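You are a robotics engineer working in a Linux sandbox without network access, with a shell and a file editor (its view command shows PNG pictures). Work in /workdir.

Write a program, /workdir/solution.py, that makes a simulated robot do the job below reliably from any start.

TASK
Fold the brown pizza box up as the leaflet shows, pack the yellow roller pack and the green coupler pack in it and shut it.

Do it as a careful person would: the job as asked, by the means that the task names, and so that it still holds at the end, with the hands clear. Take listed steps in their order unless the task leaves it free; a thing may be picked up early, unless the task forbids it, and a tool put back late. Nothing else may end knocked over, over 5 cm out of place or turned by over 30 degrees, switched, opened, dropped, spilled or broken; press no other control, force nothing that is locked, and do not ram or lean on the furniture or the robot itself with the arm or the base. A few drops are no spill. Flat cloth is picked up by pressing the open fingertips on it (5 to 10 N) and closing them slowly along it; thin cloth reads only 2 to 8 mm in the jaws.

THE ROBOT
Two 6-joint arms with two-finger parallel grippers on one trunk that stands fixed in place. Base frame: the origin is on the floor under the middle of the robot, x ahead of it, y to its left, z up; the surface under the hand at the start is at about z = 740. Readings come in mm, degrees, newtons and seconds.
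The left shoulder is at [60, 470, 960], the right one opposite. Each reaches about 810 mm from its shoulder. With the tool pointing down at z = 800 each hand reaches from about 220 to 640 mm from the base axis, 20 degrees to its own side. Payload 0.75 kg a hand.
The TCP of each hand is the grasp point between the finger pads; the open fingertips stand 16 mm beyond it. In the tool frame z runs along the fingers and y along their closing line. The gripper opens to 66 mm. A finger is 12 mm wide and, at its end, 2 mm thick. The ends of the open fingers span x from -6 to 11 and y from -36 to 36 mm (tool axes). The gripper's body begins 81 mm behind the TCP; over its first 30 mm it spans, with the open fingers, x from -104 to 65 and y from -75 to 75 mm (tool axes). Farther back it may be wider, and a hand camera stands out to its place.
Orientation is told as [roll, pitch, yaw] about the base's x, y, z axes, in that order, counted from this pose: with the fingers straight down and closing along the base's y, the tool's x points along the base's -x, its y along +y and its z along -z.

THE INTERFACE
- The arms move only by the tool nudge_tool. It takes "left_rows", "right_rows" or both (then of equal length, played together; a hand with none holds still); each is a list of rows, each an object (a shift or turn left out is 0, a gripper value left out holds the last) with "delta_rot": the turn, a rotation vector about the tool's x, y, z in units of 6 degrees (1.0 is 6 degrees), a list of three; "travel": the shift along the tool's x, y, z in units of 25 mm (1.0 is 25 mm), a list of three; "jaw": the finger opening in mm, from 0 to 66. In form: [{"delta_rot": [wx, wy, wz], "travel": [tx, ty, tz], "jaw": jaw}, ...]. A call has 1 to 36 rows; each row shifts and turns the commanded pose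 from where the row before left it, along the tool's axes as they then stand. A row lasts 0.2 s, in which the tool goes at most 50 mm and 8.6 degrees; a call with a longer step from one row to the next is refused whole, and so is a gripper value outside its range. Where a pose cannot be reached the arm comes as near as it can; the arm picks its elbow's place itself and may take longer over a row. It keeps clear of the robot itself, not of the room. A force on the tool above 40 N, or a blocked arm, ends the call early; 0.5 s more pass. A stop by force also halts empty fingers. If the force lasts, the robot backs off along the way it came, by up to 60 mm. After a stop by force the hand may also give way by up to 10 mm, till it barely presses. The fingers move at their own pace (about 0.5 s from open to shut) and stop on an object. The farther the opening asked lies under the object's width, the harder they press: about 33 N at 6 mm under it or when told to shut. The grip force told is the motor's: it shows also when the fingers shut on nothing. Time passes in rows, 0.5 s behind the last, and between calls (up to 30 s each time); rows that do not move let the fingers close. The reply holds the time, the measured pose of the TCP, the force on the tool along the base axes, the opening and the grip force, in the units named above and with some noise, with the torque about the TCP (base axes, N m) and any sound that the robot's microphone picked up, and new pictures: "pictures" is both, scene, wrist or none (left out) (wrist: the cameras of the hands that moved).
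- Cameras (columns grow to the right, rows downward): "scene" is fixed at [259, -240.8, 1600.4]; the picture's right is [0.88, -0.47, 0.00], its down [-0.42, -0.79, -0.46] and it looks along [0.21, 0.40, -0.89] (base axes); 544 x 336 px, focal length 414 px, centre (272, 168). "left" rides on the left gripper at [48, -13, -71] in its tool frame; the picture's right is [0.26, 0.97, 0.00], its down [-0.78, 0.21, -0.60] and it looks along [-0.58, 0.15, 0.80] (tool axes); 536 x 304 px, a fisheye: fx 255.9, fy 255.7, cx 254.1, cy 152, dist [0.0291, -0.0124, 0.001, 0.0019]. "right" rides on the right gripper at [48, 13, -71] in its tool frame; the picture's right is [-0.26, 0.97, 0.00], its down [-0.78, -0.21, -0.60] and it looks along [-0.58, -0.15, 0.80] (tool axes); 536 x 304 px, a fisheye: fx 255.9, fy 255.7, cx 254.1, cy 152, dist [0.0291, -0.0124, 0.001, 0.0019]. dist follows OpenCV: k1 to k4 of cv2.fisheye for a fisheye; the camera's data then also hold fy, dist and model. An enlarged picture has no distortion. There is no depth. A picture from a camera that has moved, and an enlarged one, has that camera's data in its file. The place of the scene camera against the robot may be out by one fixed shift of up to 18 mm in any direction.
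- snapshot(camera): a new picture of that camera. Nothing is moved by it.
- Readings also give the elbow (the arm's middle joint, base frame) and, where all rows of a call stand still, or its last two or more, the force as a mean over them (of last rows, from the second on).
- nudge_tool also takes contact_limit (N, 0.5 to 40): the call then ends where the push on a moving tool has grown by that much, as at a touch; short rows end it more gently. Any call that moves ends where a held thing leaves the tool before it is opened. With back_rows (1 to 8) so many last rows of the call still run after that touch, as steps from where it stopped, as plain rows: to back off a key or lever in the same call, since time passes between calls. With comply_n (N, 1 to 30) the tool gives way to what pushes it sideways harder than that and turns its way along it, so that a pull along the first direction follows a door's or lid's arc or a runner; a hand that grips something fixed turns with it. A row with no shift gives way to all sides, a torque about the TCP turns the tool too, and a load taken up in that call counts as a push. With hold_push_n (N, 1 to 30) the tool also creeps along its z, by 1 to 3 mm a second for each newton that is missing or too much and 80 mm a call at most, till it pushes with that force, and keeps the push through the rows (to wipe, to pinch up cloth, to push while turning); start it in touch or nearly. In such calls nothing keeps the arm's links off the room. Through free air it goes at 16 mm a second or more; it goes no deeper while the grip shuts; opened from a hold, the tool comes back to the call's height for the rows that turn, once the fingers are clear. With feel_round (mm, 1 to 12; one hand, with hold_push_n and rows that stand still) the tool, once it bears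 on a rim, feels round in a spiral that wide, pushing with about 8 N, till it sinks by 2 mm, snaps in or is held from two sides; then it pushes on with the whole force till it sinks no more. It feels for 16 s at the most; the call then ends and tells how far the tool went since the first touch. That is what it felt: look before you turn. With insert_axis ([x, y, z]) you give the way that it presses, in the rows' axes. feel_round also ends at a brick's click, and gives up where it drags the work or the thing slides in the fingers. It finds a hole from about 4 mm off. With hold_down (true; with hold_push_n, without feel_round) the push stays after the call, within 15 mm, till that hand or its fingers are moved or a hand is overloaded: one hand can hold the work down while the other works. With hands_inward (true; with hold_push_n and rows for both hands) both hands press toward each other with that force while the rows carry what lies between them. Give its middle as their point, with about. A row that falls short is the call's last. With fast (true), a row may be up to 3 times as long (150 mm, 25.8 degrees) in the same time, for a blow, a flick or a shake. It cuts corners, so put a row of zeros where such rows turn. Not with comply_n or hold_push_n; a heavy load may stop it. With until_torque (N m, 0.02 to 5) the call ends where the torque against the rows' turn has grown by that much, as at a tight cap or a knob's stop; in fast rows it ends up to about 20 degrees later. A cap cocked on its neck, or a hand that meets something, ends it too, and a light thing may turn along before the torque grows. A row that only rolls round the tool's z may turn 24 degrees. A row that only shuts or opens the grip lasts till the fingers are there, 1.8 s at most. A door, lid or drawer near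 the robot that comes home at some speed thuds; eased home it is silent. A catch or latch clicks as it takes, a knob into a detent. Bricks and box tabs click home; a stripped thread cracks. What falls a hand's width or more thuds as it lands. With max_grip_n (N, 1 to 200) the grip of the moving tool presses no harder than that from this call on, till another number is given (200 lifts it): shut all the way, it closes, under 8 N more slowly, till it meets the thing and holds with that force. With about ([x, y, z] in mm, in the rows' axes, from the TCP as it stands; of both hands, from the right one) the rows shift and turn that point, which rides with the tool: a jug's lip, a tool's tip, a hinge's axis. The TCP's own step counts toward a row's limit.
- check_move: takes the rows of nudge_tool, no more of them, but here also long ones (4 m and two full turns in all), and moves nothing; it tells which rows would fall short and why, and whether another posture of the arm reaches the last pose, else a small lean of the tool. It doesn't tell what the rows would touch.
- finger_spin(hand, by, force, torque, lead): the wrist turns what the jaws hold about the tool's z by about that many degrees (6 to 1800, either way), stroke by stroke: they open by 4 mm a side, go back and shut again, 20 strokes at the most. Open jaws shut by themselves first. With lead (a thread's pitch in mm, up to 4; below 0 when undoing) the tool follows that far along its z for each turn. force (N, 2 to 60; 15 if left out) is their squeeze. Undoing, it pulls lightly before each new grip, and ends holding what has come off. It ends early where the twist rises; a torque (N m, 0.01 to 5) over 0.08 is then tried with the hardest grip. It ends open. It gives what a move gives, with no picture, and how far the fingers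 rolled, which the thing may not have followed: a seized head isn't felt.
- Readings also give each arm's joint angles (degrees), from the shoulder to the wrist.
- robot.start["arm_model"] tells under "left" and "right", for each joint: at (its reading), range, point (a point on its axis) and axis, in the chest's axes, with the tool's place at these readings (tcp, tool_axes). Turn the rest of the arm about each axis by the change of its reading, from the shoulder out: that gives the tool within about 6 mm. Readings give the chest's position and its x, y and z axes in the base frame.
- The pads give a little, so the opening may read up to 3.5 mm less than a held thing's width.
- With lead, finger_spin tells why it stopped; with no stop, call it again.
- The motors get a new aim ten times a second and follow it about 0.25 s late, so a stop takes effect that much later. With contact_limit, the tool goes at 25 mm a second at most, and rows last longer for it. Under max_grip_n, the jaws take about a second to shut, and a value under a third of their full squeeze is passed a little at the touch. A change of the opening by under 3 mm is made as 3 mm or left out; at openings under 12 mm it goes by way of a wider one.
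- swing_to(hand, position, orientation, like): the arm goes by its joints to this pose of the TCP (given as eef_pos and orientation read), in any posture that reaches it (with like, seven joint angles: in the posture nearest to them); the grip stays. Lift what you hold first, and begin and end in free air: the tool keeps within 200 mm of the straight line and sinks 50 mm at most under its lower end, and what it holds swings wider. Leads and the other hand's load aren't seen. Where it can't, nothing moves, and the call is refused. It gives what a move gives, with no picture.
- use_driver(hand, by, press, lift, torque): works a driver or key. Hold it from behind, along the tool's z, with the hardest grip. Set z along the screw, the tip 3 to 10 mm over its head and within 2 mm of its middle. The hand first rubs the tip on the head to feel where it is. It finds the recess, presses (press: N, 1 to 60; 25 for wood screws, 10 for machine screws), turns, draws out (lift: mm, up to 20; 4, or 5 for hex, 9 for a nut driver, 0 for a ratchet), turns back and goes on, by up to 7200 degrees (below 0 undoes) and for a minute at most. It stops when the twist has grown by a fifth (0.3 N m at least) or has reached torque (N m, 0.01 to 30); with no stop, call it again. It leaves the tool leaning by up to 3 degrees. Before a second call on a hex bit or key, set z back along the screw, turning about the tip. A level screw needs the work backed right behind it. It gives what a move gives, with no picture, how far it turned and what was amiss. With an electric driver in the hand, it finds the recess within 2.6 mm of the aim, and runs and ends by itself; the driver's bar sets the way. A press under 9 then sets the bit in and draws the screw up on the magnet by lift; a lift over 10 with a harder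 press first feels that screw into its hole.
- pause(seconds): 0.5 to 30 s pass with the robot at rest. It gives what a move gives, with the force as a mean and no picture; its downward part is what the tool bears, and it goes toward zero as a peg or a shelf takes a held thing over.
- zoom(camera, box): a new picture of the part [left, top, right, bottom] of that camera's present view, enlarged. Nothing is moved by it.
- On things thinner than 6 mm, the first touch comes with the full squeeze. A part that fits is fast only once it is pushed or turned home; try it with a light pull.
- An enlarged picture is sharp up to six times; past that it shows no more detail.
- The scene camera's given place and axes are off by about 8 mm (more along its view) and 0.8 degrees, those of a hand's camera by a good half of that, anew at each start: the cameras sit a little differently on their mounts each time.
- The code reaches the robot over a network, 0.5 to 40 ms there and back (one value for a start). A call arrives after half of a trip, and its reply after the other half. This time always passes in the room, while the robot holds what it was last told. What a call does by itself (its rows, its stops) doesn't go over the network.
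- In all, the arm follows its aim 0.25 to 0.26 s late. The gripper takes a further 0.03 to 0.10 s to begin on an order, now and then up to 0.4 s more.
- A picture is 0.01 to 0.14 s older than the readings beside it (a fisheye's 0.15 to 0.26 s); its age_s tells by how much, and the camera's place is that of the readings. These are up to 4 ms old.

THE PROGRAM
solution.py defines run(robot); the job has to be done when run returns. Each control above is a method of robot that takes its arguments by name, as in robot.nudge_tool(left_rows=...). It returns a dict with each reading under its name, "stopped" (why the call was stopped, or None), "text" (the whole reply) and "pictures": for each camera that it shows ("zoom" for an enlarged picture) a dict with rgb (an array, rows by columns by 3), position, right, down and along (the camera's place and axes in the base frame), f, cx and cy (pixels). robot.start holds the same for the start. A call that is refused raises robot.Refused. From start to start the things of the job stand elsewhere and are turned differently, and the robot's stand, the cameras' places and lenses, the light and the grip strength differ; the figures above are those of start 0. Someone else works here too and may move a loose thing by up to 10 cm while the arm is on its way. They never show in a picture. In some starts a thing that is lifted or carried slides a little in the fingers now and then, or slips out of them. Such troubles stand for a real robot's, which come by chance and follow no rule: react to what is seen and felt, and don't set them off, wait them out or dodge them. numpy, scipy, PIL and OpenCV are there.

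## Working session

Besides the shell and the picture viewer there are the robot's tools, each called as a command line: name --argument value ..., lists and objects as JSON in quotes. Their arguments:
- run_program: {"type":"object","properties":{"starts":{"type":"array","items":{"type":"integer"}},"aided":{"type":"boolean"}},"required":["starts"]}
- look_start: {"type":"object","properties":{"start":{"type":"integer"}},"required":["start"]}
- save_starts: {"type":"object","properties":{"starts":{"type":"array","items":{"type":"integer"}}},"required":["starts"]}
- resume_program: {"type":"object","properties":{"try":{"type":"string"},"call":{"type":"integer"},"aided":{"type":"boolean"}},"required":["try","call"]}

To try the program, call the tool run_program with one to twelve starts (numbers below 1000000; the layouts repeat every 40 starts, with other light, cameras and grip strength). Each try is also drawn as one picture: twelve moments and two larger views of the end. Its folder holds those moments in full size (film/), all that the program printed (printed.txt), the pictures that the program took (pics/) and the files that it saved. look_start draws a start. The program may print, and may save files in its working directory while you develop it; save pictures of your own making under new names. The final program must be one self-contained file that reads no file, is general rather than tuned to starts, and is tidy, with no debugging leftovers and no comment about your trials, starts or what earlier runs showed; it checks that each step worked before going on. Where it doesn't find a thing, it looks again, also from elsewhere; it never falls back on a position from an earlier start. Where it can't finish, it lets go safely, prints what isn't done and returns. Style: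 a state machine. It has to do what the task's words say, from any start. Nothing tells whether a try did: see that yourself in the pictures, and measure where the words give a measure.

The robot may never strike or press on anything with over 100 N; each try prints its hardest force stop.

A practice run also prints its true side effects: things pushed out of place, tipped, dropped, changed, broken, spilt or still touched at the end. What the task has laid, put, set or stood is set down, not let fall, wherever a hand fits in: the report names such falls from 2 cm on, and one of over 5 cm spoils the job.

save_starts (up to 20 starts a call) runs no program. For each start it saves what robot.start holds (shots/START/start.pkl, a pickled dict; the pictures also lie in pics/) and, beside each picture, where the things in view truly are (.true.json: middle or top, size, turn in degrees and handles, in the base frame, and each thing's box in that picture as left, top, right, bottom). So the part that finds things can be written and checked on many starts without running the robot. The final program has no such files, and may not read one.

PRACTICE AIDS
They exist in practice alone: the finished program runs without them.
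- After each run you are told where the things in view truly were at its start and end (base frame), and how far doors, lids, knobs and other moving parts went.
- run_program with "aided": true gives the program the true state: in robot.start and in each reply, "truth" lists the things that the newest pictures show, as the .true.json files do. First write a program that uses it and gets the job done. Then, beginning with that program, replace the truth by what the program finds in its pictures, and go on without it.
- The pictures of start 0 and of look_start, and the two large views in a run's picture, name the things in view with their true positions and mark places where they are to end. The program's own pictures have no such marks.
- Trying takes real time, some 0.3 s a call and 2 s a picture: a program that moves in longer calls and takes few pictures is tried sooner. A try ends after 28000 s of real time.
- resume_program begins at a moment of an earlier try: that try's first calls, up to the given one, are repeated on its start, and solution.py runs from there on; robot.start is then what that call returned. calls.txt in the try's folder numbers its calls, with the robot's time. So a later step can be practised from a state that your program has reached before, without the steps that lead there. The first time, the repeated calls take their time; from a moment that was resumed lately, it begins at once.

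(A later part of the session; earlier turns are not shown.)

```bash
cd /workdir; sed -n 280,510p src/f_moves.py; cat lab.py; cat stub.py
```

```text
    """The inner finger wipes the inner wall over and down, while the outer one keeps the front wall upright.

    Where the two walls make a hook already, the outer finger raises the front wall first.
    """

    touches = creases = FRONT_CHAIN

    def __init__(self, way, lean, flip):
        self.lean, self.flip = lean, flip
        keys, self.forces, self.onward = [], [0 * Z] * 2, [Z] * 2
        for box in way:
            folded = box["top"] + box["inner"]
            if folded > 70 and box["front"] < 89:
                self.onward.append(box.local["front"][:3, 2])
                self.forces.append(3 * self.onward[-1])
                pose, _ = touching(box, "front", (0, -FRONT - 42, 0), self.attitude(-35), OPEN, flip * OPEN / 2)
                keys.append((pose, OPEN, box))
                continue
            depth, roll = np.interp(folded, (30, 75, 100, 150), (40, 24, 24, 44)), np.interp(folded, (100, 150), (-20, 6))
            attitude, normal = self.attitude(roll), box.local["inner"][:3, 2]
            pose, _ = touching(box, "inner", (0, -INNER - depth, 0), attitude, OPEN, -flip * OPEN / 2)
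            end = apply(pose, tip(-flip * OPEN / 2))
            span = (end[1] + FRONT + CARD / 2) / cos(roll)
            gap = min(OPEN, span + np.interp(folded, (30, 60, 90, 110), (200, 30, 6, 0))) if box["front"] > 89 else OPEN
            keys.append((tool_at(end, attitude, -flip * gap / 2), gap, box))
            self.onward.append(unit(normal + np.interp(folded, (90, 120), (0, 5)) * attitude[:3, 2]))
            self.forces.append(np.interp(folded, (15, 75, 100, 150), (2.5, 6, 6, 4)) * normal)
        for depth in (2.5, 5, 7):
            keys.append((shift(z=-depth) @ keys[len(way) - 1][0], gap, box))
            self.onward.append(attitude[:3, 2])
            self.forces.append(4 * attitude[:3, 2])
        beside = shift(*-11 * self.onward[2]) @ keys[0][0]
        super().__init__([(beside @ shift(z=-45), OPEN, way[0]), (beside, OPEN, way[0])] + keys)

    def attitude(self, roll):
        """The tool astride the front wall, its top rolled inward."""
        return turn(X, -roll) @ turn(Y, -self.lean) @ turn(Z, 90 + 90 * self.flip) @ DOWN

    @classmethod
    def all(cls, box):
        way = rising(box, FRONT_CHAIN, [(88, 20, 5), (90, 20, 5), (90, 95, 12), (90, 97, 55)], 10)
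        return [cls(way, lean, flip) for lean, flip in product((0, -15, 15), (-1, 1))]

    @staticmethod
    def locked(box):
        return box.folded({name: 90 for name in CREASES if name in FRONT_CHAIN or name.endswith(("front ear", "wall"))})

    def outcomes(self, box):
        """Without a click the wall springs back, or its tabs stay caught in the mouths of their slots."""
        return [self.outcome(box), self.locked(box).folded({"top": 75, "inner": 104})]


class Carry(Move):
    """The jaws grip a panel by its faces and take it along a way and back; they come turned as for the way's start."""

    def __init__(self, box, panel, spot, heading, flip, way, back, touches=(), gap=50.0):
        self.touches, self.creases, self.peak = (panel, *touches), (panel,), len(way) + 1
        inward = -apply(turn(Z, heading), X)
        grasp = np.eye(4)
        grasp[:3, :3] = np.c_[np.cross(flip * Z, inward), flip * Z, inward]
        grasp = tool_at(spot, grasp)
        poses = [shape.local[panel] @ grasp for shape in way + back[1:]]
        first = shift(*apply(box.local[panel], spot) - apply(poses[0], tip())) @ poses[0]
        super().__init__([(first @ shift(z=-42), gap, box), (first, gap, box)]
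                         + [(pose, 0.0, shape) for pose, shape in zip(poses, way + back[1:])])

    @classmethod
    def wall(cls, box, side):
        """Grips on a standing side wall, to take the whole box along."""
        s = dict(SIDES)[side]
        return [cls(box, side + " wall", np.array([s * (SIDE + 29), along, 0]), 90 - 90 * s + lean, flip, [box], [box], gap=40.0)
                for along, lean, flip in product((-30, 0, 30), (0, -18, 18, -34, 34), (-1, 1))]

    @classmethod
    def ear(cls, box, name, more):
        """A back ear is bent farther, by its end: short of square, it stands on the back wall and jams it."""
        side, end, _ = name.split()
        s, wall = dict(SIDES)[side], side + " wall"
        e, along, angle = (-1, 37, 148 + more) if end == "front" else (1, 44, 160 + more)
        start = box[name] + np.clip(-box[name], 0, 22)
        way = shapes(box, [wall, name], [(box[wall], start), (88, max(start, 40)), (88, angle)], 12)
        back = shapes(box, [wall, name], [(88, angle), (95, 105), (95, 95)], 12)
        spot = np.array([s * (SIDE + 33), e * (EAR + along), 0])
        return [cls(box, name, spot, 90 - 90 * s + lean, flip, way, back, (wall,), 54.0)
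                for lean, flip in product((0, -15, 15, -30, 30), (-1, 1))]

    @classmethod
    def wing(cls, box, name, angle):
        s, moves = dict(SIDES)[name.split()[0]], []
        for more in (0, -15, 15):
            bent = (box["back"] + more, angle)
            way = shapes(box, ["back", name], [(box["back"], max(35, box[name])), bent], 12)
            back = shapes(box, ["back", name], [bent, (box["back"], springs_to(angle) + 3)], 12)
            moves += [cls(box, name, np.array([s * (WING + 30), 250, 0]), 90 - s * slant, flip, way, back, ("lid",), 60.0)
                      for slant, flip in product((20, 30, 40, 50, 60), (-1, 1))]
        return moves

    @classmethod
    def flap(cls, box, angle):
        moves = []
        for raised in (20, 35, 50):
            way = shapes(box, ["back", "flap"], [(box["back"], box["flap"]), (raised, angle)], 12)
            back = shapes(box, ["back", "flap"], [(raised, angle), (box["back"], springs_to(angle) + 7)], 12)
            moves += [cls(box, "flap", np.array([x, FLAP + 27, 0]), heading, flip, way, back, gap=OPEN)
                      for x, heading, flip in product((-30, 0, 30), (50, 70, 90, 110, 130), (-1, 1))]
        return moves


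class Shut(Move):
    """One fingertip pushes the lid up from behind, and over; the other ends up behind the back wall, as a stop."""

    touches = creases = BACK_CHAIN
    ROLL = 32.0

    def __init__(self, way, flip):
        attitude = turn(X, -self.ROLL) @ turn(Z, 90 - 90 * flip) @ DOWN
        self.flip, self.at = flip, -flip * OPEN / 2
        keys, self.forces, self.onward = [], [0 * Z] * 2, [Z] * 2
        for box in way:
            slope = box.slope()
            depth, side = np.interp(slope, (45, 125, 155, 180), (22, 85, 94, 99)), turn(X, max(slope, 111 - self.ROLL))
            corner = apply(box.local["lid"], (0, FLAP, -CARD / 2))
            across = TIP_HALF * abs(side[:3, 2] @ attitude[:3, 0]) + 2 * max(0.0, -flip * side[:3, 2] @ attitude[:3, 1])
            keys.append((tool_at(corner - apply(side, (0, depth, across)), attitude, self.at), OPEN, box))
            self.onward.append(box.local["lid"][:3, 2])
            self.forces.append(CREASE_MOMENT / (FLAP - LID - depth) * self.onward[-1])
        beside = shift(y=14) @ keys[0][0]
        super().__init__([(beside @ shift(z=-60), OPEN, way[0]), (beside, OPEN, way[0])] + keys)

    def leg(self, start, end):
        """A later part of the push, from one angle of the lid to another."""
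        return Shut(shapes(self.keys[-1][2], ["lid"], [[start], [end]], 4), self.flip)

    @classmethod
    def all(cls, box):
        moves = [cls(rising(box, ["back", "lid"], [(55, 18), (90, 22), (90, 48)], 5), flip) for flip in (-1, 1)]
        for move in moves:
            move.later = [move.leg(48, 89)]
        return moves

    def outcome(self, box):
        return box.folded({"back": 89, "lid": 92, "flap": 87})


class Tuck(Move):
    """Both open fingertips push the hanging flap in under the lid, and go down with it."""

    touches = ("flap",)

    def __init__(self, way, roll, flip, depth=30):
        attitude = turn(X, roll) @ turn(Z, 90 * flip) @ DOWN
        spot = np.array([0, FLAP + depth, 0]) + attitude[0, 1] * X * OPEN / 2
        keys = [(touching(box, "flap", spot, attitude, OPEN, OPEN / 2)[0], OPEN, box) for box in way]
        beside = shift(y=-15) @ keys[0][0]
        super().__init__([(shift(y=-25) @ beside, OPEN, way[0]), (beside, OPEN, way[0])] + keys)

    @classmethod
    def holds(cls, box):
        """Props on the front wall, each with the tuck that goes on from it."""
        over = box.folded({"back": 90, "near wing": 90, "far wing": 90})
        way, props = shapes(over, ["lid", "flap"], [(67, box["flap"] - 3), (67, 110), (71, 108), (75, 105)], 7), []
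        for choice in product((35, 45), (-1, 1)):
            props.append(Prop.on_wall(box, *choice))
            props[-1].later = [cls(way, *choice)]
        return props


class Squeeze(Move):
    """One fingertip takes the lid down and pins it on the table; the other, closing, presses a standing wing flat."""

    INSET, DEPTH = 41.0, 20.0

    def __init__(self, wing, down, over, along, lean, flip):
        outward = PANELS[wing][1]
        self.touches, self.creases, self.flip, self.pinned = (wing, "lid"), (wing,), flip, len(down) + 1
        heading = np.arctan2(-outward[0], outward[1]) / RAD + 90 * (1 - flip)
        pin = (WING - self.INSET) * outward + (0, along, CARD / 2)

        def key(box, roll, gap, away=0.0):
            attitude = turn(np.cross(outward, Z), roll) @ turn(outward, lean) @ turn(Z, heading) @ DOWN
            normal = box.local["lid"][:3, 2]
            point = apply(box.local["lid"], pin + away * outward / 3) + normal * away
            return tool_at(point + normal * TIP_HALF * abs(normal @ attitude[:3, 0]), attitude, -flip * gap / 2), gap, box

        keys = [key(box, np.interp(box.slope(), (0, 25), (8, 0)), OPEN) for box in down]
        for box in over:
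            edge, face = (apply(box.local[wing], (WING + WING_WIDTH - depth) * outward + (0, along, -CARD / 2))
                          - apply(box.local["lid"], pin) for depth in (0, self.DEPTH))
            gap = np.sqrt(max(1.0, edge @ edge - self.DEPTH ** 2))
            roll = (np.arctan2(edge[2], edge @ outward) - np.arctan2(self.DEPTH, gap)) / RAD
            if box[wing] > 90 + roll:
                gap, roll = np.linalg.norm(face), np.arctan2(face[2], face @ outward) / RAD
            if gap < OPEN:
                keys.append(key(box, roll, gap))
        near = key(down[0], 0, OPEN, 14)
        super().__init__([(shift(z=65) @ shift(y=-20) @ near[0], OPEN, down[0]), near] + keys)

    @classmethod
    def all(cls, box, name, angle):
        down = shapes(box, ["back", "lid"], [(box["back"], box["lid"]), (0, max(0, box["lid"] - 10)), (0, 0)], 5)
        over = shapes(down[-1], [name], [[70], [angle]], 7)
        return [cls(name, down, over, *choice) for choice in product((215, 240), (0, -15, 15), (-1, 1))]

    def outcome(self, box):
        return super().outcome(box).folded({"back": 0, "lid": 6})


class Fetch(Move):
    """The jaws come down on the long sides of a pack, given in the box frame, or set it down there."""

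    lowest = 32.0

    def __init__(self, box, frame, gap, lean, flip):
        self.frame, self.choice = frame, (lean, flip)
        self.grasp = standing(3 * Z, turn(Y, lean) @ turn(Z, 90 - 90 * flip) @ DOWN)
        self.cost = abs(lean) / 6
        super().__init__([(shift(z=height) @ frame @ self.grasp @ shift(aside), gap, box)
                          for height, aside in ((80, 30), (0, 0), (35, 0))])

    @classmethod
    def pick(cls, box, pack, lean, flip):
        frame = invert(box.frame()) @ pack.frame()
        return cls(box, frame, pack.width + 10 if abs(frame[:2, 3]).max() < SIDE else OPEN, lean, flip)

    @classmethod
    def puts(cls, box, pack, lean, flip):
        moves = []
        for yaw in (-90, 90):
            moves.append(cls(box, frame_at(*Pack.BERTHS[pack.name], yaw, CARD), pack.width + 8, lean, flip))
            moves[-1].cost += abs((box["yaw"] + yaw - pack.place[2] + 180) % 360 - 180) / 6
        return moves
"""development wrapper: logging, truth, checkpoints"""
import sys, os, pickle, time, traceback, glob, gzip
sys.path.insert(0,'/workdir')
import numpy as np, cv2
import build
open('/workdir/main.py','w').write(build.source()) if open('/workdir/main.py').read()!=build.source() else None
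import main as M
from main import *
np.set_printoptions(precision=1,suppress=True,linewidth=220)
F=None; OPT=dict(peek=False,override=True,stop=None,verbose=True)
def log(*a):
    global F
    if F is None: F=open('log.txt','w')
    print(*[round(float(x),1) if isinstance(x,(float,np.floating)) else x for x in a],file=F,flush=True)
def short(n):
    n=n.replace('brown pizza box','').strip().replace('left','near').replace('right','far').replace(' side',' wall').replace('lid wing','wing')
    return {'':'box','front wall':'front','wall top':'top','inner wall':'inner','back wall':'back','lid flap':'flap'}.get(n,n)
def abbr(k): return ''.join(w[0] for w in k.split()).upper()+('g' if 'wing' in k else '') if ' ' in k else k
class Spy:
    def __init__(s,robot,n=0):
        s.r=robot; s.start=robot.start; s.Refused=robot.Refused; s.n=n; s.T={}; s.fresh={}; s.time=robot.start.get('time',0); s.note(robot.start); s.t0=time.time()
    def note(s,r):
        if r.get('truth'):
            s.fresh={short(t['name']):t for t in r['truth']}; s.T.update(s.fresh)
            for k in s.fresh: s.T[k]['seen']=s.n
        s.time=r.get('time',s.time)
    def __getattr__(s,name):
        f=getattr(s.r,name)
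        def g(**k):
            r=f(**k); s.n+=1; s.note(r)
            extra=[l for l in r['text'].split('\n') if l and not l.startswith(('left_','right_','chest','time','left joints','right joints','stops so far'))]
            if extra and name not in('zoom','snapshot'): log('  !',s.n,name,' | '.join(extra)[:260])
            return r
        return g
    def box(s):
        b=M.Box(); t=s.T['box']; nom={'near wall':(-91.5,0),'far wall':(91.5,0),'back':(0,81.6),'front':(0,-81.6)}
        nm=[k for k in nom if k in s.T and s.T[k]['seen']>=t['seen']-2]
        A=np.array([(0,0)]+[nom[k] for k in nm],float); B=np.array([t['centre'][:2]]+[s.T[k]['pivot'][:2] for k in nm])
        yaw=np.angle(np.sum(((B-B.mean(0))@[1,1j])*((A-A.mean(0))@[1,1j]).conj()))/M.RAD if len(nm)>1 else t['yaw']
        b.values[:2]=B.mean(0)-M.turn(M.Z,yaw)[:2,:2]@A.mean(0); b.values[2]=yaw
        for k in M.CREASES:
            if k in s.T: b.values[b.NAMES.index(k)]=s.T[k]['now']
        return b
    def angles(s,names=None): return ' '.join(f"{abbr(k)}={s.T[k]['now']:.0f}{'?'*(s.T[k]['seen']<s.n-3)}" for k in names or M.CREASES if k in s.T and (names or abs(s.T[k]['now'])>1.5))+(f" tilt={s.T['box']['tilt']}" if s.T.get('box',{}).get('tilt') else '')
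def slim(view):
    v=M.View.__new__(M.View); v.__dict__.update({k:x for k,x in view.__dict__.items() if k in('lens','told','pose','doubt')}); v.png=cv2.imencode('.png',view.rgb.astype(np.uint8))[1]; v.mask=np.packbits(view.usable>0.5); return v
def fat(v):
    rgb=cv2.imdecode(v.png,1); w=M.View(dict(rgb=rgb,position=v.told[:3,3],right=v.told[:3,0],down=v.told[:3,1],along=v.told[:3,2],**v.lens)); w.pose,w.doubt=v.pose,v.doubt
    w.usable=np.unpackbits(v.mask)[:w.warmth.size].reshape(w.warmth.shape).astype(np.float32); return w
def mark(job):
    spy=job.link.robot; job.link.robot=None; st=job.link.state; job.link.state={k:v for k,v in st.items() if k!='pictures'}; tries=job.tries; job.tries=M.Counter(); done=job.done; job.done=[]
    pickle.dump(dict(job=job,n=spy.n,T=spy.T),gzip.open(f'mark_{spy.n}.pkl','wb',1))
    job.link.robot=spy; job.link.state=st; job.tries=tries; job.done=done
def loadmark(run,n): return pickle.load(gzip.open(glob.glob(f'/workdir/runs/{run}'+('' if run[-1]=='/' else '*/')+f'mark_{n}.pkl')[0],'rb'))
def restore(robot,run,n):
    d=loadmark(run,n); job=d['job']; spy=Spy(robot,d['n']); spy.T={**d['T'],**spy.T}; job.link.robot=spy; job.link.arms=job.arms
    if 'left_eef_pos' in robot.start: job.link.state=robot.start
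    job.box=M.Box(job.box.values); job.done=getattr(job,"done",[]); job.jamming=getattr(job,"jamming",[]); job.sighted=getattr(job,"sighted",None); job.seated=getattr(job,'seated',job.link.clicks>0); job.planner.room.snag=(lambda s: s if s is not None and len(s)==2 else None)(getattr(job.planner.room,"snag",None))
    for a in job.arms: a.holder=None
    if not hasattr(job.sight,'backdrops'):
        job.sight.backdrops={}
        for name in job.sight.lenses: job.sight.note_backdrop(name,spy.box())
    return job
def overlay(view,things,name=None):
    im=np.ascontiguousarray(view.rgb[...,::-1].astype(np.uint8)); im[view.usable<0.5,2]=90
    for thing,c in zip(things if isinstance(things,list) else [things],((255,80,0),(0,0,255))):
        for o in thing.outlines(): cv2.polylines(im,[np.round(np.clip(view.project(o)-0.5,-2000,2000)*16).astype(np.int32)],True,c,1,cv2.LINE_AA,4)
    if name: cv2.imwrite(name+'.png',im)
    return im
def guard(f,*a):
    try: f(*a)
    except Exception: log(traceback.format_exc()); print('FAILED',traceback.format_exc()[-300:])
def describe(m):
    p=m.keys[1][0]; return f"{type(m).__name__} {','.join(map(abbr,m.creases))} tip{apply(p,tip()).round().astype(int)} z{(p[:3,2]*10).round().astype(int)} y{(p[:3,1]*10).round().astype(int)}"
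class Stop(BaseException): pass
BEFORE=[None]; WATCH=[None]; HELD=[None,None]
def note(tag,job,*a):
    if tag=='plan':
        b=a[0]
        if len(b)>1: WATCH[0]=list(dict.fromkeys(tuple(b[3].creases)+tuple(t for t in b[3].touches if t in CREASES)+(('back','lid') if 'lid' in b[3].touches or 'flap' in b[3].touches else ())))
        log('plan',b[0],*([b[1],b[2].name,describe(b[3]),'crowd',b[3].crowding,'hold',describe(b[4])[5:] if b[4] else None] if len(b)>1 else [])); return
    if tag=='before': BEFORE[0]=job.box; return
    if tag=='route':
        best=max(t[0] for t in a[1])
        if best<min(a[0],8): log('  tight route',job.name,a[0],[round(t[0]) for t in a[1]])
        return
    spy=job.link.robot; aided='box' in spy.T
    if tag=='state':
        name=a[0][1].__name__; log('==',spy.n,name,*map(abbr,a[0][2:]),'t',round(spy.time),round(time.time()-spy.t0))
        if job.planner: mark(job)
        if OPT['stop'] and OPT['stop'](job,name): raise Stop
    elif tag=='trouble': log('TROUBLE',a[0])
    elif tag=='prepared':
        log('prepared',job.box.place,'err',job.box.place-spy.box().place if aided else '',a[0],a[1]); pickle.dump((job.box.values,[slim(v) for s in a[2].values() for _,v in s]),open(f'survey{spy.n:03d}.pkl','wb'))
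    elif tag=='look':
        views,outcome,creases,reach=a; n0=spy.n-3; before=BEFORE[0]; fit=''
        for k in creases if aided else ():
            if k not in spy.T or spy.T[k]['seen']<=n0:
                b=spy.box().folded({c:job.box[c] for c in creases}); job.sight.close_up('scene',b.outlines()[list(PANELS).index(k)],4)
        tb=spy.box() if aided else None
        pickle.dump(dict(views=[slim(v) for v in views],before=before.values,outcome=outcome and outcome.values,creases=creases,reach=reach,est=job.box.values,true=tb and tb.values,fresh=[k for k in spy.T if spy.T[k]['seen']>n0]),open(f'look_{spy.n:04d}.pkl','wb'))
        est=' '.join(f"{abbr(k)}={job.box[k]:.0f}" for k in creases)
        log(' ',spy.n,'look',job.box.place,*(['err',job.box.place-tb.place] if aided else []),'fit',fit,est,*(['|',' '.join(f"{abbr(k)}={tb[k]:.0f}{'?'*(spy.T.get(k,{}).get('seen',0)<=n0)}" for k in creases)] if aided and creases else []))
        if aided and OPT['override']:
            bad=[k for k in creases if abs(job.box[k]-tb[k])>6 and spy.T.get(k,{}).get('seen',0)>n0]
            if bad or job.box.distance(tb)>12: log('OVERRIDE',bad); job.box=Box(np.r_[tb.place if job.box.distance(tb)>8 else job.box.place,job.box.folded({k:tb[k] for k in bad}).values[3:]])
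    elif tag=='shift': log('shift',a[0].name,describe(a[1]),a[2][0],'->',a[2][-1])
    elif tag in('search','inspect'):
        t=spy.T.get(a[0].name); log(' ',spy.n,tag,a[0].place,round(a[1],2),*([t['centre'],t['yaw'],t['foot_top_z'][0],t['tilt']] if t else []))
        pickle.dump(dict(views=[slim(v) for v in a[2]],name=a[0].name,est=a[0].place,true=t,greys=job.sight.greys),open(f'{tag}_{spy.n:04d}.pkl','wb'))
    else:
        arm=a[0]; P=M.invert(job.box.frame())@arm.pose(); rest=list(a[1:])
        if rest and isinstance(rest[0],Move): rest[:2]=[[round(rest[0].keys[rest[1]][2][n]) for n in WATCH[0] or ()]]
        peek=OPT['peek'] is True or OPT['peek'] and tag in OPT['peek']
        if not OPT['verbose'] and not peek and tag in('insist','play','closing') and np.linalg.norm(arm.force())<30: return
        if peek: v=job.sight.close_up('scene',np.vstack([M.apply(arm.pose(),[[0,0,0]]),M.apply(job.box.frame(),[[0,0,0]])]),40); cv2.imwrite(f'pk{spy.n:04d}.png',v.rgb[...,::-1].astype(np.uint8))
        if arm.holder:
            h=arm.holder; D=h.pose()@M.invert(HELD[0]); rest+=['held',job.box.frame()[:3,:3].T@(apply(h.pose(),tip())-apply(HELD[0],tip())),round(np.arctan2(D[1,0],D[0,0])/RAD,1)]
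            if peek and aided: tb=spy.box(); rest+=['true',job.box.frame()[:2,:2].T@(tb.place-HELD[1].place)[:2],round(tb.place[2]-HELD[1].place[2],1)]
        if OPT.get('joints'):
            q=arm.inverse(arm.reading()); r2=lambda v: str(np.round(v,2).tolist())
            rest+=['\n          F',arm.force()@job.box.frame()[:3,:3],'cmd-read+sag',r2(arm.inverse(arm.command)-q+sag(q)),'fric',r2(friction(q)),'drag',arm.drag,'aim-j',r2(arm.aim-arm.joints()),'trim',r2(arm.trim),'load',arm.load[:3]@job.box.frame()[:3,:3]]
            OPT['joints']-=1
            if not OPT['joints']: log('    ',spy.n,tag,*rest); os._exit(0) if 0 else None
        if tag=='pressed':
            HELD[:]=arm.pose(),spy.box() if aided else None; q=arm.inverse(arm.reading()); L=arm.leverage(q)
            rest+=['F',arm.force(),'K',-np.linalg.solve(L,(arm.inverse(arm.command)-q)*STIFFNESS)[:3],'sag',-np.linalg.solve(L,sag(q)*STIFFNESS)[:3]]
        log('    ',spy.n,tag,arm.name[0],'e',np.round((P-M.invert(job.box.frame())@arm.goal())[:3,3]).astype(int),'g',round(arm.gap(),1),'F',round(np.linalg.norm(arm.force())),*rest,*(['|',spy.angles(WATCH[0])] if peek and aided else []))
M.note=note; M.Arm.force=lambda s: np.array(s.link.state[s.name+'_contact_force'])
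REC=[]; _send=M.Link.send
def send(s,targets,**o):
    before={a:a.inverse(a.reading()) for a in targets[0]}
    _send(s,targets,**o)
    for a in targets[0]: REC.append((s.robot.n,a.side,a.inverse(a.command),a.inverse(a.reading()),before[a],a.drag.copy(),a.load.copy(),a.aim.copy(),a.trim.copy(),np.r_[a.force(),np.array(s.state[a.name+'_moment'])*1000],len(targets),a.jaw))
M.Link.send=send
def go(robot,run=None,n=None,**opt):
    OPT.update(opt)
    def body():
        job=restore(robot,run,n) if run else Job(Spy(robot))
        try: job.run()
        except Stop: log('stopped')
        pickle.dump(REC,open('rec.pkl','wb'))
        log('END',job.link.robot.n,job.link.robot.angles(),'t',round(job.link.robot.time),round(time.time()-job.link.robot.t0))
    guard(body)
def which(robot,cands):
    for run,n in cands:
        t=float([l for l in open(f'/workdir/runs/{run}/calls.txt') if l.startswith(f'{n} ')][0].split()[1])
        if abs(t-robot.start['time'])<6: return run+'/',n
    raise KeyError(robot.start['time'])
def START():
    import re
    return int(re.search(r'start(\d+)',os.getcwd())[1])
JOB=[None]; _init=M.Job.run
def _run(s): JOB[0]=s; _init(s)
M.Job.run=_run
def trace(side,names,pics=True,when=lambda arm: True):
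    """log after each call of one arm"""
    inner=M.Link.send
    def send(s,targets,**o):
        inner(s,targets,**o); job=JOB[0]
        for a in targets[0]:
            if a.name==side and when(a):
                spy=s.robot; P=M.invert(job.box.frame())@a.pose()
                if pics:
                    v=job.sight.close_up('scene',np.vstack([M.apply(a.pose(),[[0,0,0]]),M.apply(job.box.frame(),[[0,100,0]])]),60); cv2.imwrite(f'pk{spy.n:04d}.png',v.rgb[...,::-1].astype(np.uint8))
                log('   T',spy.n,len(targets),'tip',apply(P,tip()),'z',P[:3,2]*10,'lag',a.lag()@job.box.frame()[:3,:3],'g',a.gap(),'F',a.force()@job.box.frame()[:3,:3],spy.angles(names))
    M.Link.send=send
import sys; sys.path.insert(0,'/workdir')
from lab import *
def run(robot): go(robot,verbose=False,override=False)
```

```bash
cd /workdir; cat runs/103_start83/log.txt | cut -c1-220 | head -40; echo; grep -h "==\|look" runs/102_start83/log.txt | cut -c1-170 | head -60
```

```text
plan 31.6 [317.9  37.5  -0.2] left Shut back,lid,flap tip[  0 260 104] z[ 0 -5 -8] y[ 0  8 -5] crowd 0.0 hold  tip[  0 -75  62] z[ 0  7 -7] y[-10   0   0]
  893 look [319.   42.8  -0.3] err [ 5.8  1.2 -0.1] fit  
     898 pressed r e [ 0 -9 -7] g 65.9 F 17 -3.0 F [-1.9 -3.7 16.7] K [-10.5 -11.   10.3] sag [-1.2 -1.3 11.8]
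  900 look [319.   43.2  -0.3] err [ 5.8  1.6 -0.1] fit  
   T 902 12 tip [  2.2 293.9 158.7] z [ 0.1 -5.2 -8.5] lag [-2.2 -1.9 -4. ] g 65.8 F [2.6 0.8 1.8] back=25 lid=22 flap=62 FBE=89 NBE=94 FWg=90 NWg=94
   T 904 5 tip [  2.1 262.2 103.4] z [ 0.  -5.3 -8.5] lag [-2.1 -2.   0.5] g 65.8 F [2.4 0.8 4.9] back=25? lid=22 flap=62 FBE=89 NBE=94 FWg=90 NWg=94
   T 906 1 tip [  1.  259.7 104.3] z [ 0.  -5.3 -8.5] lag [-1.   0.5 -0.5] g 65.8 F [ 7.4  0.  -2.4] back=25? lid=23 flap=62 FBE=89 NBE=94 FWg=90 NWg=94
   T 908 10 tip [ -1.8 197.8 127.4] z [ 0.1 -5.3 -8.4] lag [ 1.8  3.7 -4.1] g 65.8 F [-6.9  3.2 -0.1] back=39 lid=32 flap=62 FBE=89 NBE=94 FWg=90 NWg=94
   T 910 10 tip [ -3.3 140.  130.5] z [-0.  -5.3 -8.5] lag [ 3.3 -0.2 -0.7] g 65.8 F [-5.1  4.9  1.6] back=51 lid=43 flap=62 FBE=89 NBE=94 FWg=90 NWg=94
   T 912 8 tip [ -2.7  92.3 116.6] z [ 0.  -5.3 -8.5] lag [ 2.7  0.  -0.4] g 65.8 F [-6.6  6.2  2.1] back=66 lid=51 flap=62 FBE=89 NBE=94 FWg=90 NWg=94
   T 914 5 tip [  8.9  75.8 110.3] z [ 0.3 -5.5 -8.3] lag [ -8.9  -3.7 -16.1] g 65.4 F [-12.7  24.1  27.1] back=67 lid=58 flap=62 FBE=92 NBE=97 FWg=88 NWg=94
     914 insist l e [ 8  4 16] g 65.4 F 38 [90, 35, 66] -2.1 held [ 4.5 -3.4 -1.2] -1.7
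  ! 915 nudge_tool stopped in row 3 (left hand): the force on the tool passed its limit at 47 N (the readings are from after the stop); the commanded pose is now the measured one
  926 look [331.1  38.5  -3.5] err [5.4 0.4 0.3] fit  back=30 lid=22 flap=63 | back=29 lid=23 flap=62
Traceback (most recent call last):
  File "/workdir/lab.py", line 71, in guard
    try: f(*a)
         ~^^^^
  File "/workdir/main.py", line 2460, in shut_lid
    self.step(Shut.all(self.box), Tuck.holds(self.box), self.shut)
    ~~~~~~~~~^^^^^^^^^^^^^^^^^^^^^^^^^^^^^^^^^^^^^^^^^^^^^^^^^^^^^
  File "/workdir/main.py", line 2069, in step
    act(arm, work, *hold.later)
    ~~~^^^^^^^^^^^^^^^^^^^^^^^^
  File "/workdir/main.py", line 2169, in shut
    self.insist(arm, move, 3, move.at, dwell=1, mm=8)
    ~~~~~~~~~~~^^^^^^^^^^^^^^^^^^^^^^^^^^^^^^^^^^^^^^
  File "/workdir/main.py", line 2000, in insist
    arm.move([way[k] for k in part], push=[push(k) for k in part], at=at, rest=2 * (start == last), **options)
    ~~~~~~~~^^^^^^^^^^^^^^^^^^^^^^^^^^^^^^^^^^^^^^^^^^^^^^^^^^^^^^^^^^^^^^^^^^^^^^^^^^^^^^^^^^^^^^^^^^^^^^^^^^
  File "/workdir/main.py", line 306, in move
    self.follow(path, forces, **options)
    ~~~~~~~~~~~^^^^^^^^^^^^^^^^^^^^^^^^^
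  File "/workdir/main.py", line 292, in follow
    self.link.send(targets + targets[-1:] * rest, **options)
    ~~~~~~~~~~~~~~^^^^^^^^^^^^^^^^^^^^^^^^^^^^^^^^^^^^^^^^^^
  File "/workdir/lab.py", line 160, in send
    inner(s,targets,**o); job=JOB[0]
    ~~~~~^^^^^^^^^^^^^^^
  File "/workdir/lab.py", line 133, in send

== 548 raise_lid t 939 0
  551 look [367.3  64.7   1.2] err [5.1 2.1 0.3] fit  
  558 look [367.4  65.    1.2] err [5.2 2.4 0.4] fit  
  588 look [367.2  65.9   1.3] err [4.9 1.5 0.3] fit  back=28 lid=38 flap=-1 | back=29 lid=36 flap=1
== 588 bend_wing FWg NWg t 1006 67
  591 look [367.3  66.4   1.3] err [4.9 2.2 0.2] fit  
  598 look [367.3  66.5   1.4] err [4.9 2.3 0.2] fit  
  617 look [367.2  66.8   1.3] err [ 5.2  2.1 -0.1] fit  NWg=71 back=27 lid=38 | NWg=71 back=29 lid=34
== 617 bend_wing FWg t 1059 120
  620 look [367.2  66.1   1.2] err [ 5.   1.3 -0.1] fit  
  636 look [319.  144.4  -9.2] err [4.6 1.2 0.2] fit  
  639 look [319.3 144.9  -9.1] err [4.9 1.7 0.3] fit  
  646 look [319.3 143.2  -9.3] err [ 4.9 -0.   0.2] fit  
  665 look [319.2 143.9  -9.6] err [4.4 1.3 0. ] fit  FWg=70 back=26 lid=35 | FWg=71 back=25 lid=36
== 665 press_wing FWg NWg t 1140 204
  668 look [319.4 144.1  -9.5] err [4.8 1.1 0.3] fit  
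  675 look [319.5 144.6  -9.5] err [4.9 1.2 0.2] fit  
  695 look [320.  145.2  -9.7] err [5.  1.  0.3] fit  NWg=93 back=1 lid=6 | NWg=95 back=2 lid=5
== 695 press_wing FWg t 1193 262
  698 look [320.2 145.7  -9.7] err [5.2 1.5 0.3] fit  
  705 look [320.3 145.8  -9.7] err [5.3 1.4 0.1] fit  
  726 look [320.7 146.6  -9.5] err [4.7 1.  0.3] fit  FWg=89 back=2 lid=6 | FWg=91 back=2 lid=5
== 726 raise_lid t 1250 326
  729 look [320.5 146.2  -9.7] err [4.5 0.6 0.2] fit  
  742 look [365.9 137.    0.2] err [ 5.  -0.3  0. ] fit  
  745 look [366.  139.    0.2] err [5.2 1.6 0.1] fit  
  752 look [366.2 139.2   0.4] err [5.4 1.8 0.2] fit  
  784 look [367.  139.    0.1] err [ 4.8  0.3 -0.1] fit  back=31 lid=25 flap=25 | back=31 lid=24 flap=23
== 784 bend_flap t 1354 443
  787 look [367.1 140.    0.2] err [4.9 1.2 0.2] fit  
  794 look [367.1 140.7   0.2] err [4.9 1.9 0.2] fit  
  813 look [367.7 143.1  -0.1] err [4.5 0.5 0.1] fit  flap=66 back=31 lid=23 | flap=64 back=30 lid=24
== 813 stow YRP t 1410 503
  819 look [367.8 142.3  -0.1] err [ 4.6 -0.3  0. ] fit  
  832 look [318.   37.6  -0.2] err [ 4.7 -0.1  0.1] fit  
  843 look [318.4  38.7  -0.3] err [5.  1.1 0. ] fit  
  858 look [318.   37.4  -0.2] err [ 4.7 -0.3  0.2] fit  
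== 858 stow GCP t 1480 567
  874 look [318.6  38.7  -0.2] err [5.2 1.  0.1] fit  
  890 look [317.9  37.5  -0.2] err [ 4.6 -0.3  0.1] fit  
== 890 shut_lid t 1520 606
  893 look [318.2  38.7  -0.2] err [ 5.   1.1 -0.1] fit  
  900 look [318.5  39.2  -0.3] err [ 5.3  1.6 -0.1] fit  
  918 look [326.7  34.9  -1.6] err [ 5.1 -0.3  0.3] fit  back=31 lid=23 flap=65 | back=30 lid=24 flap=64
  921 look [326.6  35.1  -1.5] err [ 5.  -0.1  0.3] fit  
== 921 shut_lid t 1559 660
  924 look [326.6  35.3  -1.6] err [5.  0.1 0.3] fit  
  931 look [326.7  35.8  -1.6] err [5.1 0.6 0.3] fit  
  948 look [339.6  30.2  -3.9] err [ 5.1 -0.1  0. ] fit  back=30 lid=24 flap=64 | back=30 lid=24 flap=64
  951 look [339.4  30.4  -3.8] err [4.9 0.1 0.1] fit  
== 951 shut_lid t 1599 716
  954 look [339.6  30.6  -3.9] err [5.2 0.2 0.1] fit  
  961 look [339.7  30.8  -3.8] err [5.1 0.4 0.2] fit  
  981 look [343.9 -32.3  -4.6] err [ 4.8 -1.1  0.4] fit  back=29 lid=25 flap=64 | back=30? lid=24 flap=64
  984 look [343.8 -31.5  -4.7] err [ 4.8 -0.3  0.3] fit  
== 984 shut_lid t 1641 767
  987 look [344.1 -29.5  -4.5] err [5.1 1.7 0.4] fit  
  994 look [344.2 -29.5  -4.5] err [5.2 1.7 0.4] fit  
  1039 look [ 340.6 -119.    -6.4] err [ 5.  -1.8  0.2] fit  back=30 lid=29 flap=66 | back=31 lid=27? flap=63
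== 1039 shut_lid t 1710 854
```

```bash
cd /workdir; grep -A8 "raise_lid" runs/09[18]_*/log.txt | grep "look.*back=" | cut -c1-200 | head -40; ls runs/103_start83 | head -50
```

```text
runs/091_start1/log.txt-  503 look [402.6  87.    0.7] err [ 1.2 -1.6 -0.3] fit 267 back=1±0.3 lid=18±0.3
runs/091_start1/log.txt-  510 look [403.1  88.6   0.6] err [ 1.7  0.2 -0.4] fit 197 back=1±0.4 lid=18±0.4
runs/091_start1/log.txt-  542 look [401.5  86.6   0.3] err [ 0.8 -1.7 -0.7] fit 453 back=0±0.4 lid=21±0.5 flap=2±0.6 | back=2? lid=20? flap=1
runs/091_start1/log.txt-  545 look [402.   86.8   0.4] err [ 1.2 -1.4 -0.2] fit 265 back=0±0.3 lid=21±0.3
runs/091_start1/log.txt-  552 look [403.2  90.    0.4] err [ 2.4  2.2 -0.3] fit 115 back=0±0.5 lid=21±0.5
runs/091_start1/log.txt-  584 look [400.2  83.1   0.1] err [ 0.2 -1.7  0.1] fit 457 back=1±0.4 lid=23±0.5 flap=2±0.5 | back=2? lid=22? flap=1
runs/091_start1/log.txt-  587 look [400.7  83.5   0.2] err [ 1.1 -1.5 -0.3] fit 270 back=1±0.3 lid=23±0.3
runs/091_start1/log.txt-  592 look [401.7  86.1   0. ] err [ 2.1  1.3 -0.5] fit 128 back=1±0.4 lid=23±0.5
runs/091_start1/log.txt-  624 look [398.5  80.6   0.3] err [ 0.7 -1.7 -0.7] fit 433 back=1±0.4 lid=25±0.5 flap=3±0.7 | back=2? lid=24? flap=1
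runs/091_start1/log.txt-  627 look [398.9  80.8   0.4] err [ 0.9 -1.6 -0.4] fit 234 back=1±0.3 lid=25±0.4
runs/091_start1/log.txt-  634 look [400.3  83.6   0.4] err [ 2.5  1.4 -0.3] fit 114 back=1±0.5 lid=25±0.7
runs/091_start1/log.txt-  666 look [396.7  78.2   0.6] err [ 0.5 -1.6 -0.4] fit 411 back=3±0.4 lid=23±0.5 flap=7±0.8 | back=2? lid=26? flap=1
runs/091_start1/log.txt-  669 look [397.   78.9   0.7] err [ 0.6 -1.1 -0.5] fit 220 back=3±0.3 lid=23±0.4
runs/091_start1/log.txt-  676 look [398.9  83.1   0.2] err [ 2.5  3.5 -0.8] fit 108 back=3±0.6 lid=23±0.7
runs/091_start1/log.txt-  707 look [394.2  75.4   1.2] err [-0.  -1.8  0.2] fit 420 back=-0±0.4 lid=30±0.6 flap=1±0.8 | back=2? lid=28? flap=1
runs/091_start1/log.txt-  710 look [394.6  75.7   1.2] err [ 0.8 -1.7 -0.3] fit 214 back=-0±0.4 lid=30±0.5
runs/091_start1/log.txt-  717 look [395.3  77.7   1. ] err [ 1.5  0.5 -0.4] fit 145 back=-0±0.4 lid=30±0.5
runs/091_start1/log.txt-  748 look [392.6  73.2   1.6] err [ 0.5 -1.6 -0.4] fit 429 back=0±0.4 lid=29±0.6 flap=1±0.8 | back=2? lid=28? flap=1
runs/091_start12/log.txt-  474 look [369.2   4.6  -7.5] err [ 0.3 -3.3  0.1] fit 407 back=8±0.6 lid=25±0.9 flap=2±1.2 | back=10? lid=24? flap=1
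runs/091_start12/log.txt-  478 look [370.2   6.2  -7.5] err [ 1.4 -1.8 -0. ] fit 186 back=8±0.6 lid=25±0.9
runs/091_start12/log.txt-  485 look [370.7   7.   -7.4] err [ 1.9 -0.8 -0.1] fit 172 back=8±0.8 lid=25±1.0
runs/091_start12/log.txt-  517 look [369.2   4.3  -7.4] err [ 0.4 -3.  -0.1] fit 389 back=8±0.5 lid=30±0.7 flap=1±1.2 | back=10? lid=27? flap=1
runs/091_start12/log.txt-  521 look [370.3   6.2  -7.3] err [ 1.5 -1.  -0. ] fit 201 back=8±0.4 lid=30±0.5
runs/091_start12/log.txt-  528 look [370.5   6.3  -7.2] err [ 1.7 -0.9  0. ] fit 205 back=8±0.5 lid=30±0.6
runs/091_start12/log.txt-  560 look [368.5   4.   -7.6] err [ 0.5 -2.9 -0. ] fit 399 back=8±0.5 lid=26±0.8 flap=3±1.2 | back=10? lid=26? flap=1
runs/091_start12/log.txt-  564 look [369.3   5.7  -7.5] err [ 1.3 -1.3  0.1] fit 184 back=8±0.6 lid=26±0.7
runs/091_start12/log.txt-  571 look [369.5   5.8  -7.5] err [ 1.5 -1.2  0.1] fit 195 back=8±0.6 lid=26±0.7
runs/091_start12/log.txt-  603 look [368.5   3.6  -7.4] err [ 0.5 -2.6 -0.3] fit 389 back=8±0.5 lid=29±0.8 flap=7±1.3 | back=10? lid=27? flap=1
runs/091_start12/log.txt-  607 look [369.4   5.3  -7.4] err [ 1.4 -0.9 -0.2] fit 197 back=8±0.6 lid=29±0.7
runs/091_start12/log.txt-  614 look [369.5   5.2  -7.3] err [ 1.5 -1.  -0.2] fit 205 back=8±0.6 lid=29±0.7
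runs/091_start12/log.txt-  646 look [367.8   3.3  -7.5] err [ 0.4 -2.7  0. ] fit 386 back=7±0.5 lid=29±0.8 flap=1±1.2 | back=10? lid=27? flap=1
runs/091_start12/log.txt-  650 look [368.7   4.8  -7.3] err [ 1.3 -1.2  0.2] fit 202 back=7±0.4 lid=29±0.5
runs/091_start12/log.txt-  657 look [369.1   5.6  -7.2] err [ 1.7 -0.4  0.3] fit 200 back=7±0.5 lid=29±0.6
runs/091_start12/log.txt-  689 look [367.7   3.1  -7.4] err [ 0.7 -2.7 -0.2] fit 394 back=8±0.5 lid=30±0.7 flap=3±0.8 | back=10? lid=27? flap=1
runs/091_start12/log.txt-  692 look [367.3   2.8  -7.5] err [ 0.3 -2.8 -0.4] fit 214 back=8±0.5 lid=30±0.7
runs/091_start12/log.txt-  705 look [366.6  55.3   0.9] err [ 1.7 -1.6  0.2] fit 377 back=9±0.4 lid=29±0.5
runs/091_start12/log.txt-  708 look [367.   55.6   0.9] err [ 2.2 -1.4  0.2] fit 203 back=9±0.5 lid=29±0.6
runs/091_start14/log.txt-  747 look [366.9 128.7  -0.4] err [ 1.9 -0.3 -0.4] fit 325 back=42±0.7 lid=17±0.9 flap=-9±1.5 | back=43? lid=16 flap=1
runs/091_start14/log.txt-  750 look [366.6 129.6  -0.5] err [ 1.8  0.2 -0.3] fit 148 back=42±0.5 lid=17±0.7
runs/091_start22/log.txt-  672 look [344.   73.   -8.2] err [-1.6 -1.3 -0.1] fit 398 back=10±0.3 lid=20±0.4 flap=2±0.5 | back=12 lid=19 flap=1
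calls.txt
film
film.png
log.txt
look_0893.pkl
look_0900.pkl
look_0926.pkl
pics
pk0902.png
pk0904.png
pk0906.png
pk0908.png
pk0910.png
pk0912.png
pk0914.png
printed.txt
solution.py
```

```bash
cd /workdir; cat runs/103_start83/solution.py; head -3 runs/102_start83/calls.txt | cut -c1-150; grep -n "^890 " runs/102_start83/calls.txt | cut -c1-150; sed -n 1,32p src/f_moves.py; sed -n 150,321p src/b_arm.py
```

```text
import sys; sys.path.insert(0,'/workdir')
from lab import *
def run(robot):
    job=restore(robot,'102_start83/',890); JOB[0]=job; OPT.update(override=False,verbose=False)
    trace('left',['back','lid','flap','far back ear','near back ear','far wing','near wing'],when=lambda a: a.holder is not None)
    guard(job.shut_lid)
1 5.1 s nudge_tool
2 5.9 s swing_to
3 10.2 s nudge_tool
890:890 1520.5 s zoom


# ---------------------------------------------------------------- the hand's shape

def faces(corners):
    return np.unique(ConvexHull(corners).equations.round(4), axis=0)


FINGER = np.vstack([block((-1.6, 10), (0, 2), (TIP_Z,)), block((-27, 27), (6.5, 30), (-59,)),
                    block((-27, 27), (8, 42), (-81,))])
BODY = [block((-28, 28), (-52, 52), (-81, -130)), block((-104, -28), (-24, 24), (-95, -135)),
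        block((28, 65), (-30, 30), (-60, -100)), block((-40, 40), (-35, 35), (-130, -240))]
FINGER_FACES, BODY_FACES = faces(FINGER), [faces(part) for part in BODY]
BODY_POINTS = np.unique([(a + b) / 2 for part in BODY for a, b in product(part, part) if (a != b).sum() < 2], axis=0)


def outside(planes, points):
    """About how far points are from a convex solid."""
    return (points @ planes[:, :3].T + planes[:, 3]).max(axis=-1)


def from_fingers(points, gap):
    return outside(FINGER_FACES, np.stack([points[..., 0], abs(points[..., 1]) - gap / 2, points[..., 2]], axis=-1))


def from_body(points):
    return np.min([outside(planes, points) for planes in BODY_FACES], axis=0)


def hand_points(gap):
    finger = np.vstack([FINGER, (FINGER[:4] + FINGER[4:8]) / 2]) + Y * gap / 2
    return np.vstack([BODY_POINTS, finger, finger * [1, -1, 1]])
        parts = [(a, b, 48) for a, b in zip(joints[1:4], joints[2:5])]
        parts += [(*apply(frames[-1], ends), radius) for *ends, radius in hand]
        return np.vstack([np.c_[np.linspace(a, b, 10), np.full(10, radius)] for a, b, radius in parts])

    def anchor(self, pose):
        """Swing to a pose as it is read, which makes the commanded pose known."""
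        angles = Rotation.from_matrix((pose @ DOWN)[:3, :3]).as_euler("xyz", degrees=True)
        self.link.call("swing_to", hand=self.name, position=pose[:3, 3].tolist(), orientation=angles.tolist(),
                       like=list(self.link.state[self.name + "_joint angles"]))
        self.command, self.trim, self.drag, self.load = pose, np.zeros(6), np.zeros(6), np.zeros(6)
        self.aim, self.known = self.joints(), True

    def slacken(self):
        """Take the measured pose for the commanded one, as the robot does at a stop."""
        read = self.inverse(self.reading())
        self.command, self.known = self.forward(read - 0.85 * sag(read)), False

    def feed(self, q):
        """The command for joint angles, eased where friction and load together would read too much force."""
        leverage = self.leverage(q)
        torques = (friction(q) + PLAY) * self.drag * STIFFNESS + leverage @ self.load
        felt = np.linalg.norm(np.linalg.solve(leverage, torques)[:3])
        return q - self.offset + self.trim - sag(q) + torques / STIFFNESS / max(1.0, felt / MOST_FELT)

    def meet(self, force, point):
        """The command with which the fingertips, pressed on the work, meet the level part of a push at a point."""
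        lever, level = self.goal()[:3, :3] @ tip(), -0.85 * force * (1, 1, 0)
        couple = np.clip(np.cross(point - apply(self.goal(), tip()), level)[2], -500, 500)
        total = level + self.load[2] * Z
        self.load = np.r_[total, np.cross(lever, total) + couple * Z]
        return self.feed(self.aim)

    def follow(self, path, push=(0, 0, 0), at=0.0, rest=0, **options):
        """Play a list of (true joint angles, opening), pushing at tip(at) with one force, or one for each."""
        if not np.isfinite([q for q, _ in path]).all():
            raise Failure(f"the {self.name} hand cannot reach far enough")
        targets, start = [], self.load
        for k, ((q, jaw), force) in enumerate(zip(path, np.broadcast_to(push, (len(path), 3)))):
            motion = q - self.aim
            if abs(motion).max() > 1e-3:
                self.drag = np.tanh(motion / max(0.02, 0.06 * abs(motion).max()))
            wrench = np.r_[force, np.cross(self.forward(q)[:3, :3] @ tip(at), force)]
            self.load = start + (wrench - start) * min(1.0, (k + 1) / min(2, len(path)))
            self.aim = q
            targets.append({self: (self.feed(q), jaw)})
            if self.holder:
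                targets[-1][self.holder] = self.holder.meet(self.load[:3], apply(self.goal(), tip(at))), OPEN
        self.link.send(targets + targets[-1:] * rest, **options)

    def move(self, way, mm=10.0, degrees=4.0, push=(0, 0, 0), **options):
        """Go along straight lines through poses, or (pose, opening) pairs, so far in a row."""
        way = way if isinstance(way, list) else [way]
        path, forces, pose, jaw = [], [], self.goal(), self.jaw
        for item, force in zip(way, np.broadcast_to(push, (len(way), 3))):
            end, end_jaw = item if isinstance(item, tuple) else (item, jaw)
            step = untwist(invert(pose) @ end)
            count = int(max(np.linalg.norm(step[:3]) / mm, np.linalg.norm(step[3:]) / degrees) - 1e-3) + 1
            for share in np.arange(1, count + 1) / count:
                path.append((self.inverse(blend(pose, end, share)), jaw + share * (end_jaw - jaw)))
                forces.append(force)
            pose, jaw = end, end_jaw
        self.follow(path, forces, **options)

    def grip(self, jaw, rows=3, **options):
        self.link.send([{self: (self.inverse(self.command), jaw)}] * rows, **options)

    def settle(self, tolerance=1.0, tries=2):
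        """Trim away what is left between the aim and the measured pose, in free air."""
        for _ in range(tries):
            error = self.aim - self.joints()
            miss = untwist(invert(self.pose()) @ self.goal())
            if np.linalg.norm(miss[:3]) < tolerance and np.linalg.norm(miss[3:]) < 0.4 * tolerance:
                return
            sense = np.where(abs(error) > 0.06, np.sign(error), self.drag)
            onward = sense * self.drag > 0.5
            self.trim += np.where(onward | (abs(self.drag) < 0.5), 0.8, 0.5) * error
            self.drag = np.where(onward, sense, 0.8 * sense)
            self.link.send([{self: (self.feed(self.aim), self.jaw)}])

    def touch_down(self, pose, push, at=0.0):
        """Put tip(at) down on the table in a pose; returns the shift from that pose to where it meets the table."""
        self.move(shift(z=10) @ pose, mm=20)
        self.settle()
        self.move([pose] * 3, mm=4, push=np.outer((0, 0.5, 1), -push * Z), at=at, rest=1)
        level = shift(z=np.clip(-self.lag(at)[2], -3, 5))
        self.aim = self.inverse(level @ pose)
        return level

    def bear_down(self, push, aside):
        """Press on what the fingertips touch, aiming a little aside; the joints wind up the way of the load."""
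        self.aim = self.inverse(shift(*aside) @ self.goal())
        self.drag = np.tanh(self.leverage(self.aim)[:, 2] * -push / STIFFNESS / 0.1)
        self.move([self.goal()] * 2, push=-push * Z)

    def raised(self, q, height):
        """The joints with the tool lifted to a height over the table, drawn in where the arm is too short."""
        pose = self.forward(q)
        if pose[2, 3] >= TABLE + height:
            return q
        pose[2, 3] = TABLE + height
        while not self.inverse(pose)[2] > 24:
            pose[:2, 3] += 3 * unit(self.shoulder[:2] - pose[:2, 3])
        return self.inverse(pose)

    def route(self, start, end, height):
        """Joint angles for each row of a way up to a height, across by the joints and down."""
        up, over = self.raised(start, height), self.raised(end, height)
        path = []
        for a, b, floor in ((start, up, 0), (up, over, height), (over, end, 0)):
            first, last = self.forward(a), self.forward(b)
            count = int(np.ceil(max(abs(b - a).max() / 7.5, np.linalg.norm((last - first)[:3, 3]) / 30) - 1e-3))
            for share in np.arange(1, count + 1) / max(count, 1):
                path.append(self.raised(a + share * (b - a), floor) if floor else self.inverse(blend(first, last, share)))
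        return path or [end]

    def travel(self, path, jaw=OPEN):
        self.trim = 0.5 * self.trim
        self.follow([(q, jaw) for q in path], rest=1)

    def go(self, pose, height):
        self.travel(self.route(self.aim, self.inverse(pose), height))


class Link:
    """The robot's controls and its latest readings."""

    def __init__(self, robot):
        self.robot, self.state, self.clicks = robot, robot.start, 0
        self.arms = [Arm(self, name) for name in ("left", "right")]

    def call(self, control, **arguments):
        try:
            reply = getattr(self.robot, control)(**arguments)
        except self.robot.Refused as refusal:
            raise Failure(f"{control} was refused: {refusal}") from refusal
        self.clicks += reply["text"].count("click")
        if "left_eef_pos" in reply:
            self.state = reply
        return reply

    def send(self, targets, **options):
        """Command a list of targets, a row each unless it is too far: for some arms, joint readings and an opening.

        Card that slides between the jaws stops a call as if it had been lost; then the remaining targets follow.
        """
        arms = list(targets[0])
        poses, jaws, numbers = [[arm.command for arm in arms]], [None], [None]
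        for number, target in enumerate(targets):
            spans = [(start, arm.forward(target[arm][0])) for start, arm in zip(poses[-1], arms)]
            sizes = np.linalg.norm([untwist(invert(start) @ end).reshape(2, 3) for start, end in spans], axis=2)
            count = int((sizes / (48, 8.4)).max()) + 1
            poses += [[blend(start, end, k / count) for start, end in spans] for k in range(1, count + 1)]
            jaws += [[float(np.clip(target[arm][1], 0, OPEN)) for arm in arms]] * count
            numbers += [number] * count
        for first in range(1, len(poses), 36):
            rows = {arm.name + "_rows": [] for arm in arms}
            for k, (a, arm) in product(range(first, min(first + 36, len(poses))), enumerate(arms)):
                step = untwist(invert(poses[k - 1][a]) @ poses[k][a])
                rows[arm.name + "_rows"].append({"travel": (step[:3] / 25).tolist(),
                                                 "delta_rot": (step[3:] / 6).tolist(), "jaw": jaws[k][a]})
            reply = self.call("nudge_tool", **rows, **options)
            for arm, pose, jaw in zip(arms, poses[k], jaws[k]):
                arm.command, arm.jaw = pose, jaw
            if trouble := reply["stopped"] or "".join(re.findall(r".*out of reach.*", reply["text"])):
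                for arm in self.arms:
                    arm.slacken()
                if slip := re.search(r"row (\d+).*held thing", trouble):
                    remaining = targets[numbers[min(k, first - 1 + int(slip[1]))] + 1:]
                    return self.send(remaining, **options) if remaining else None
                for arm in self.arms:
                    arm.aim, arm.load = arm.joints(), np.zeros(6)
                raise Failure(trouble)
```

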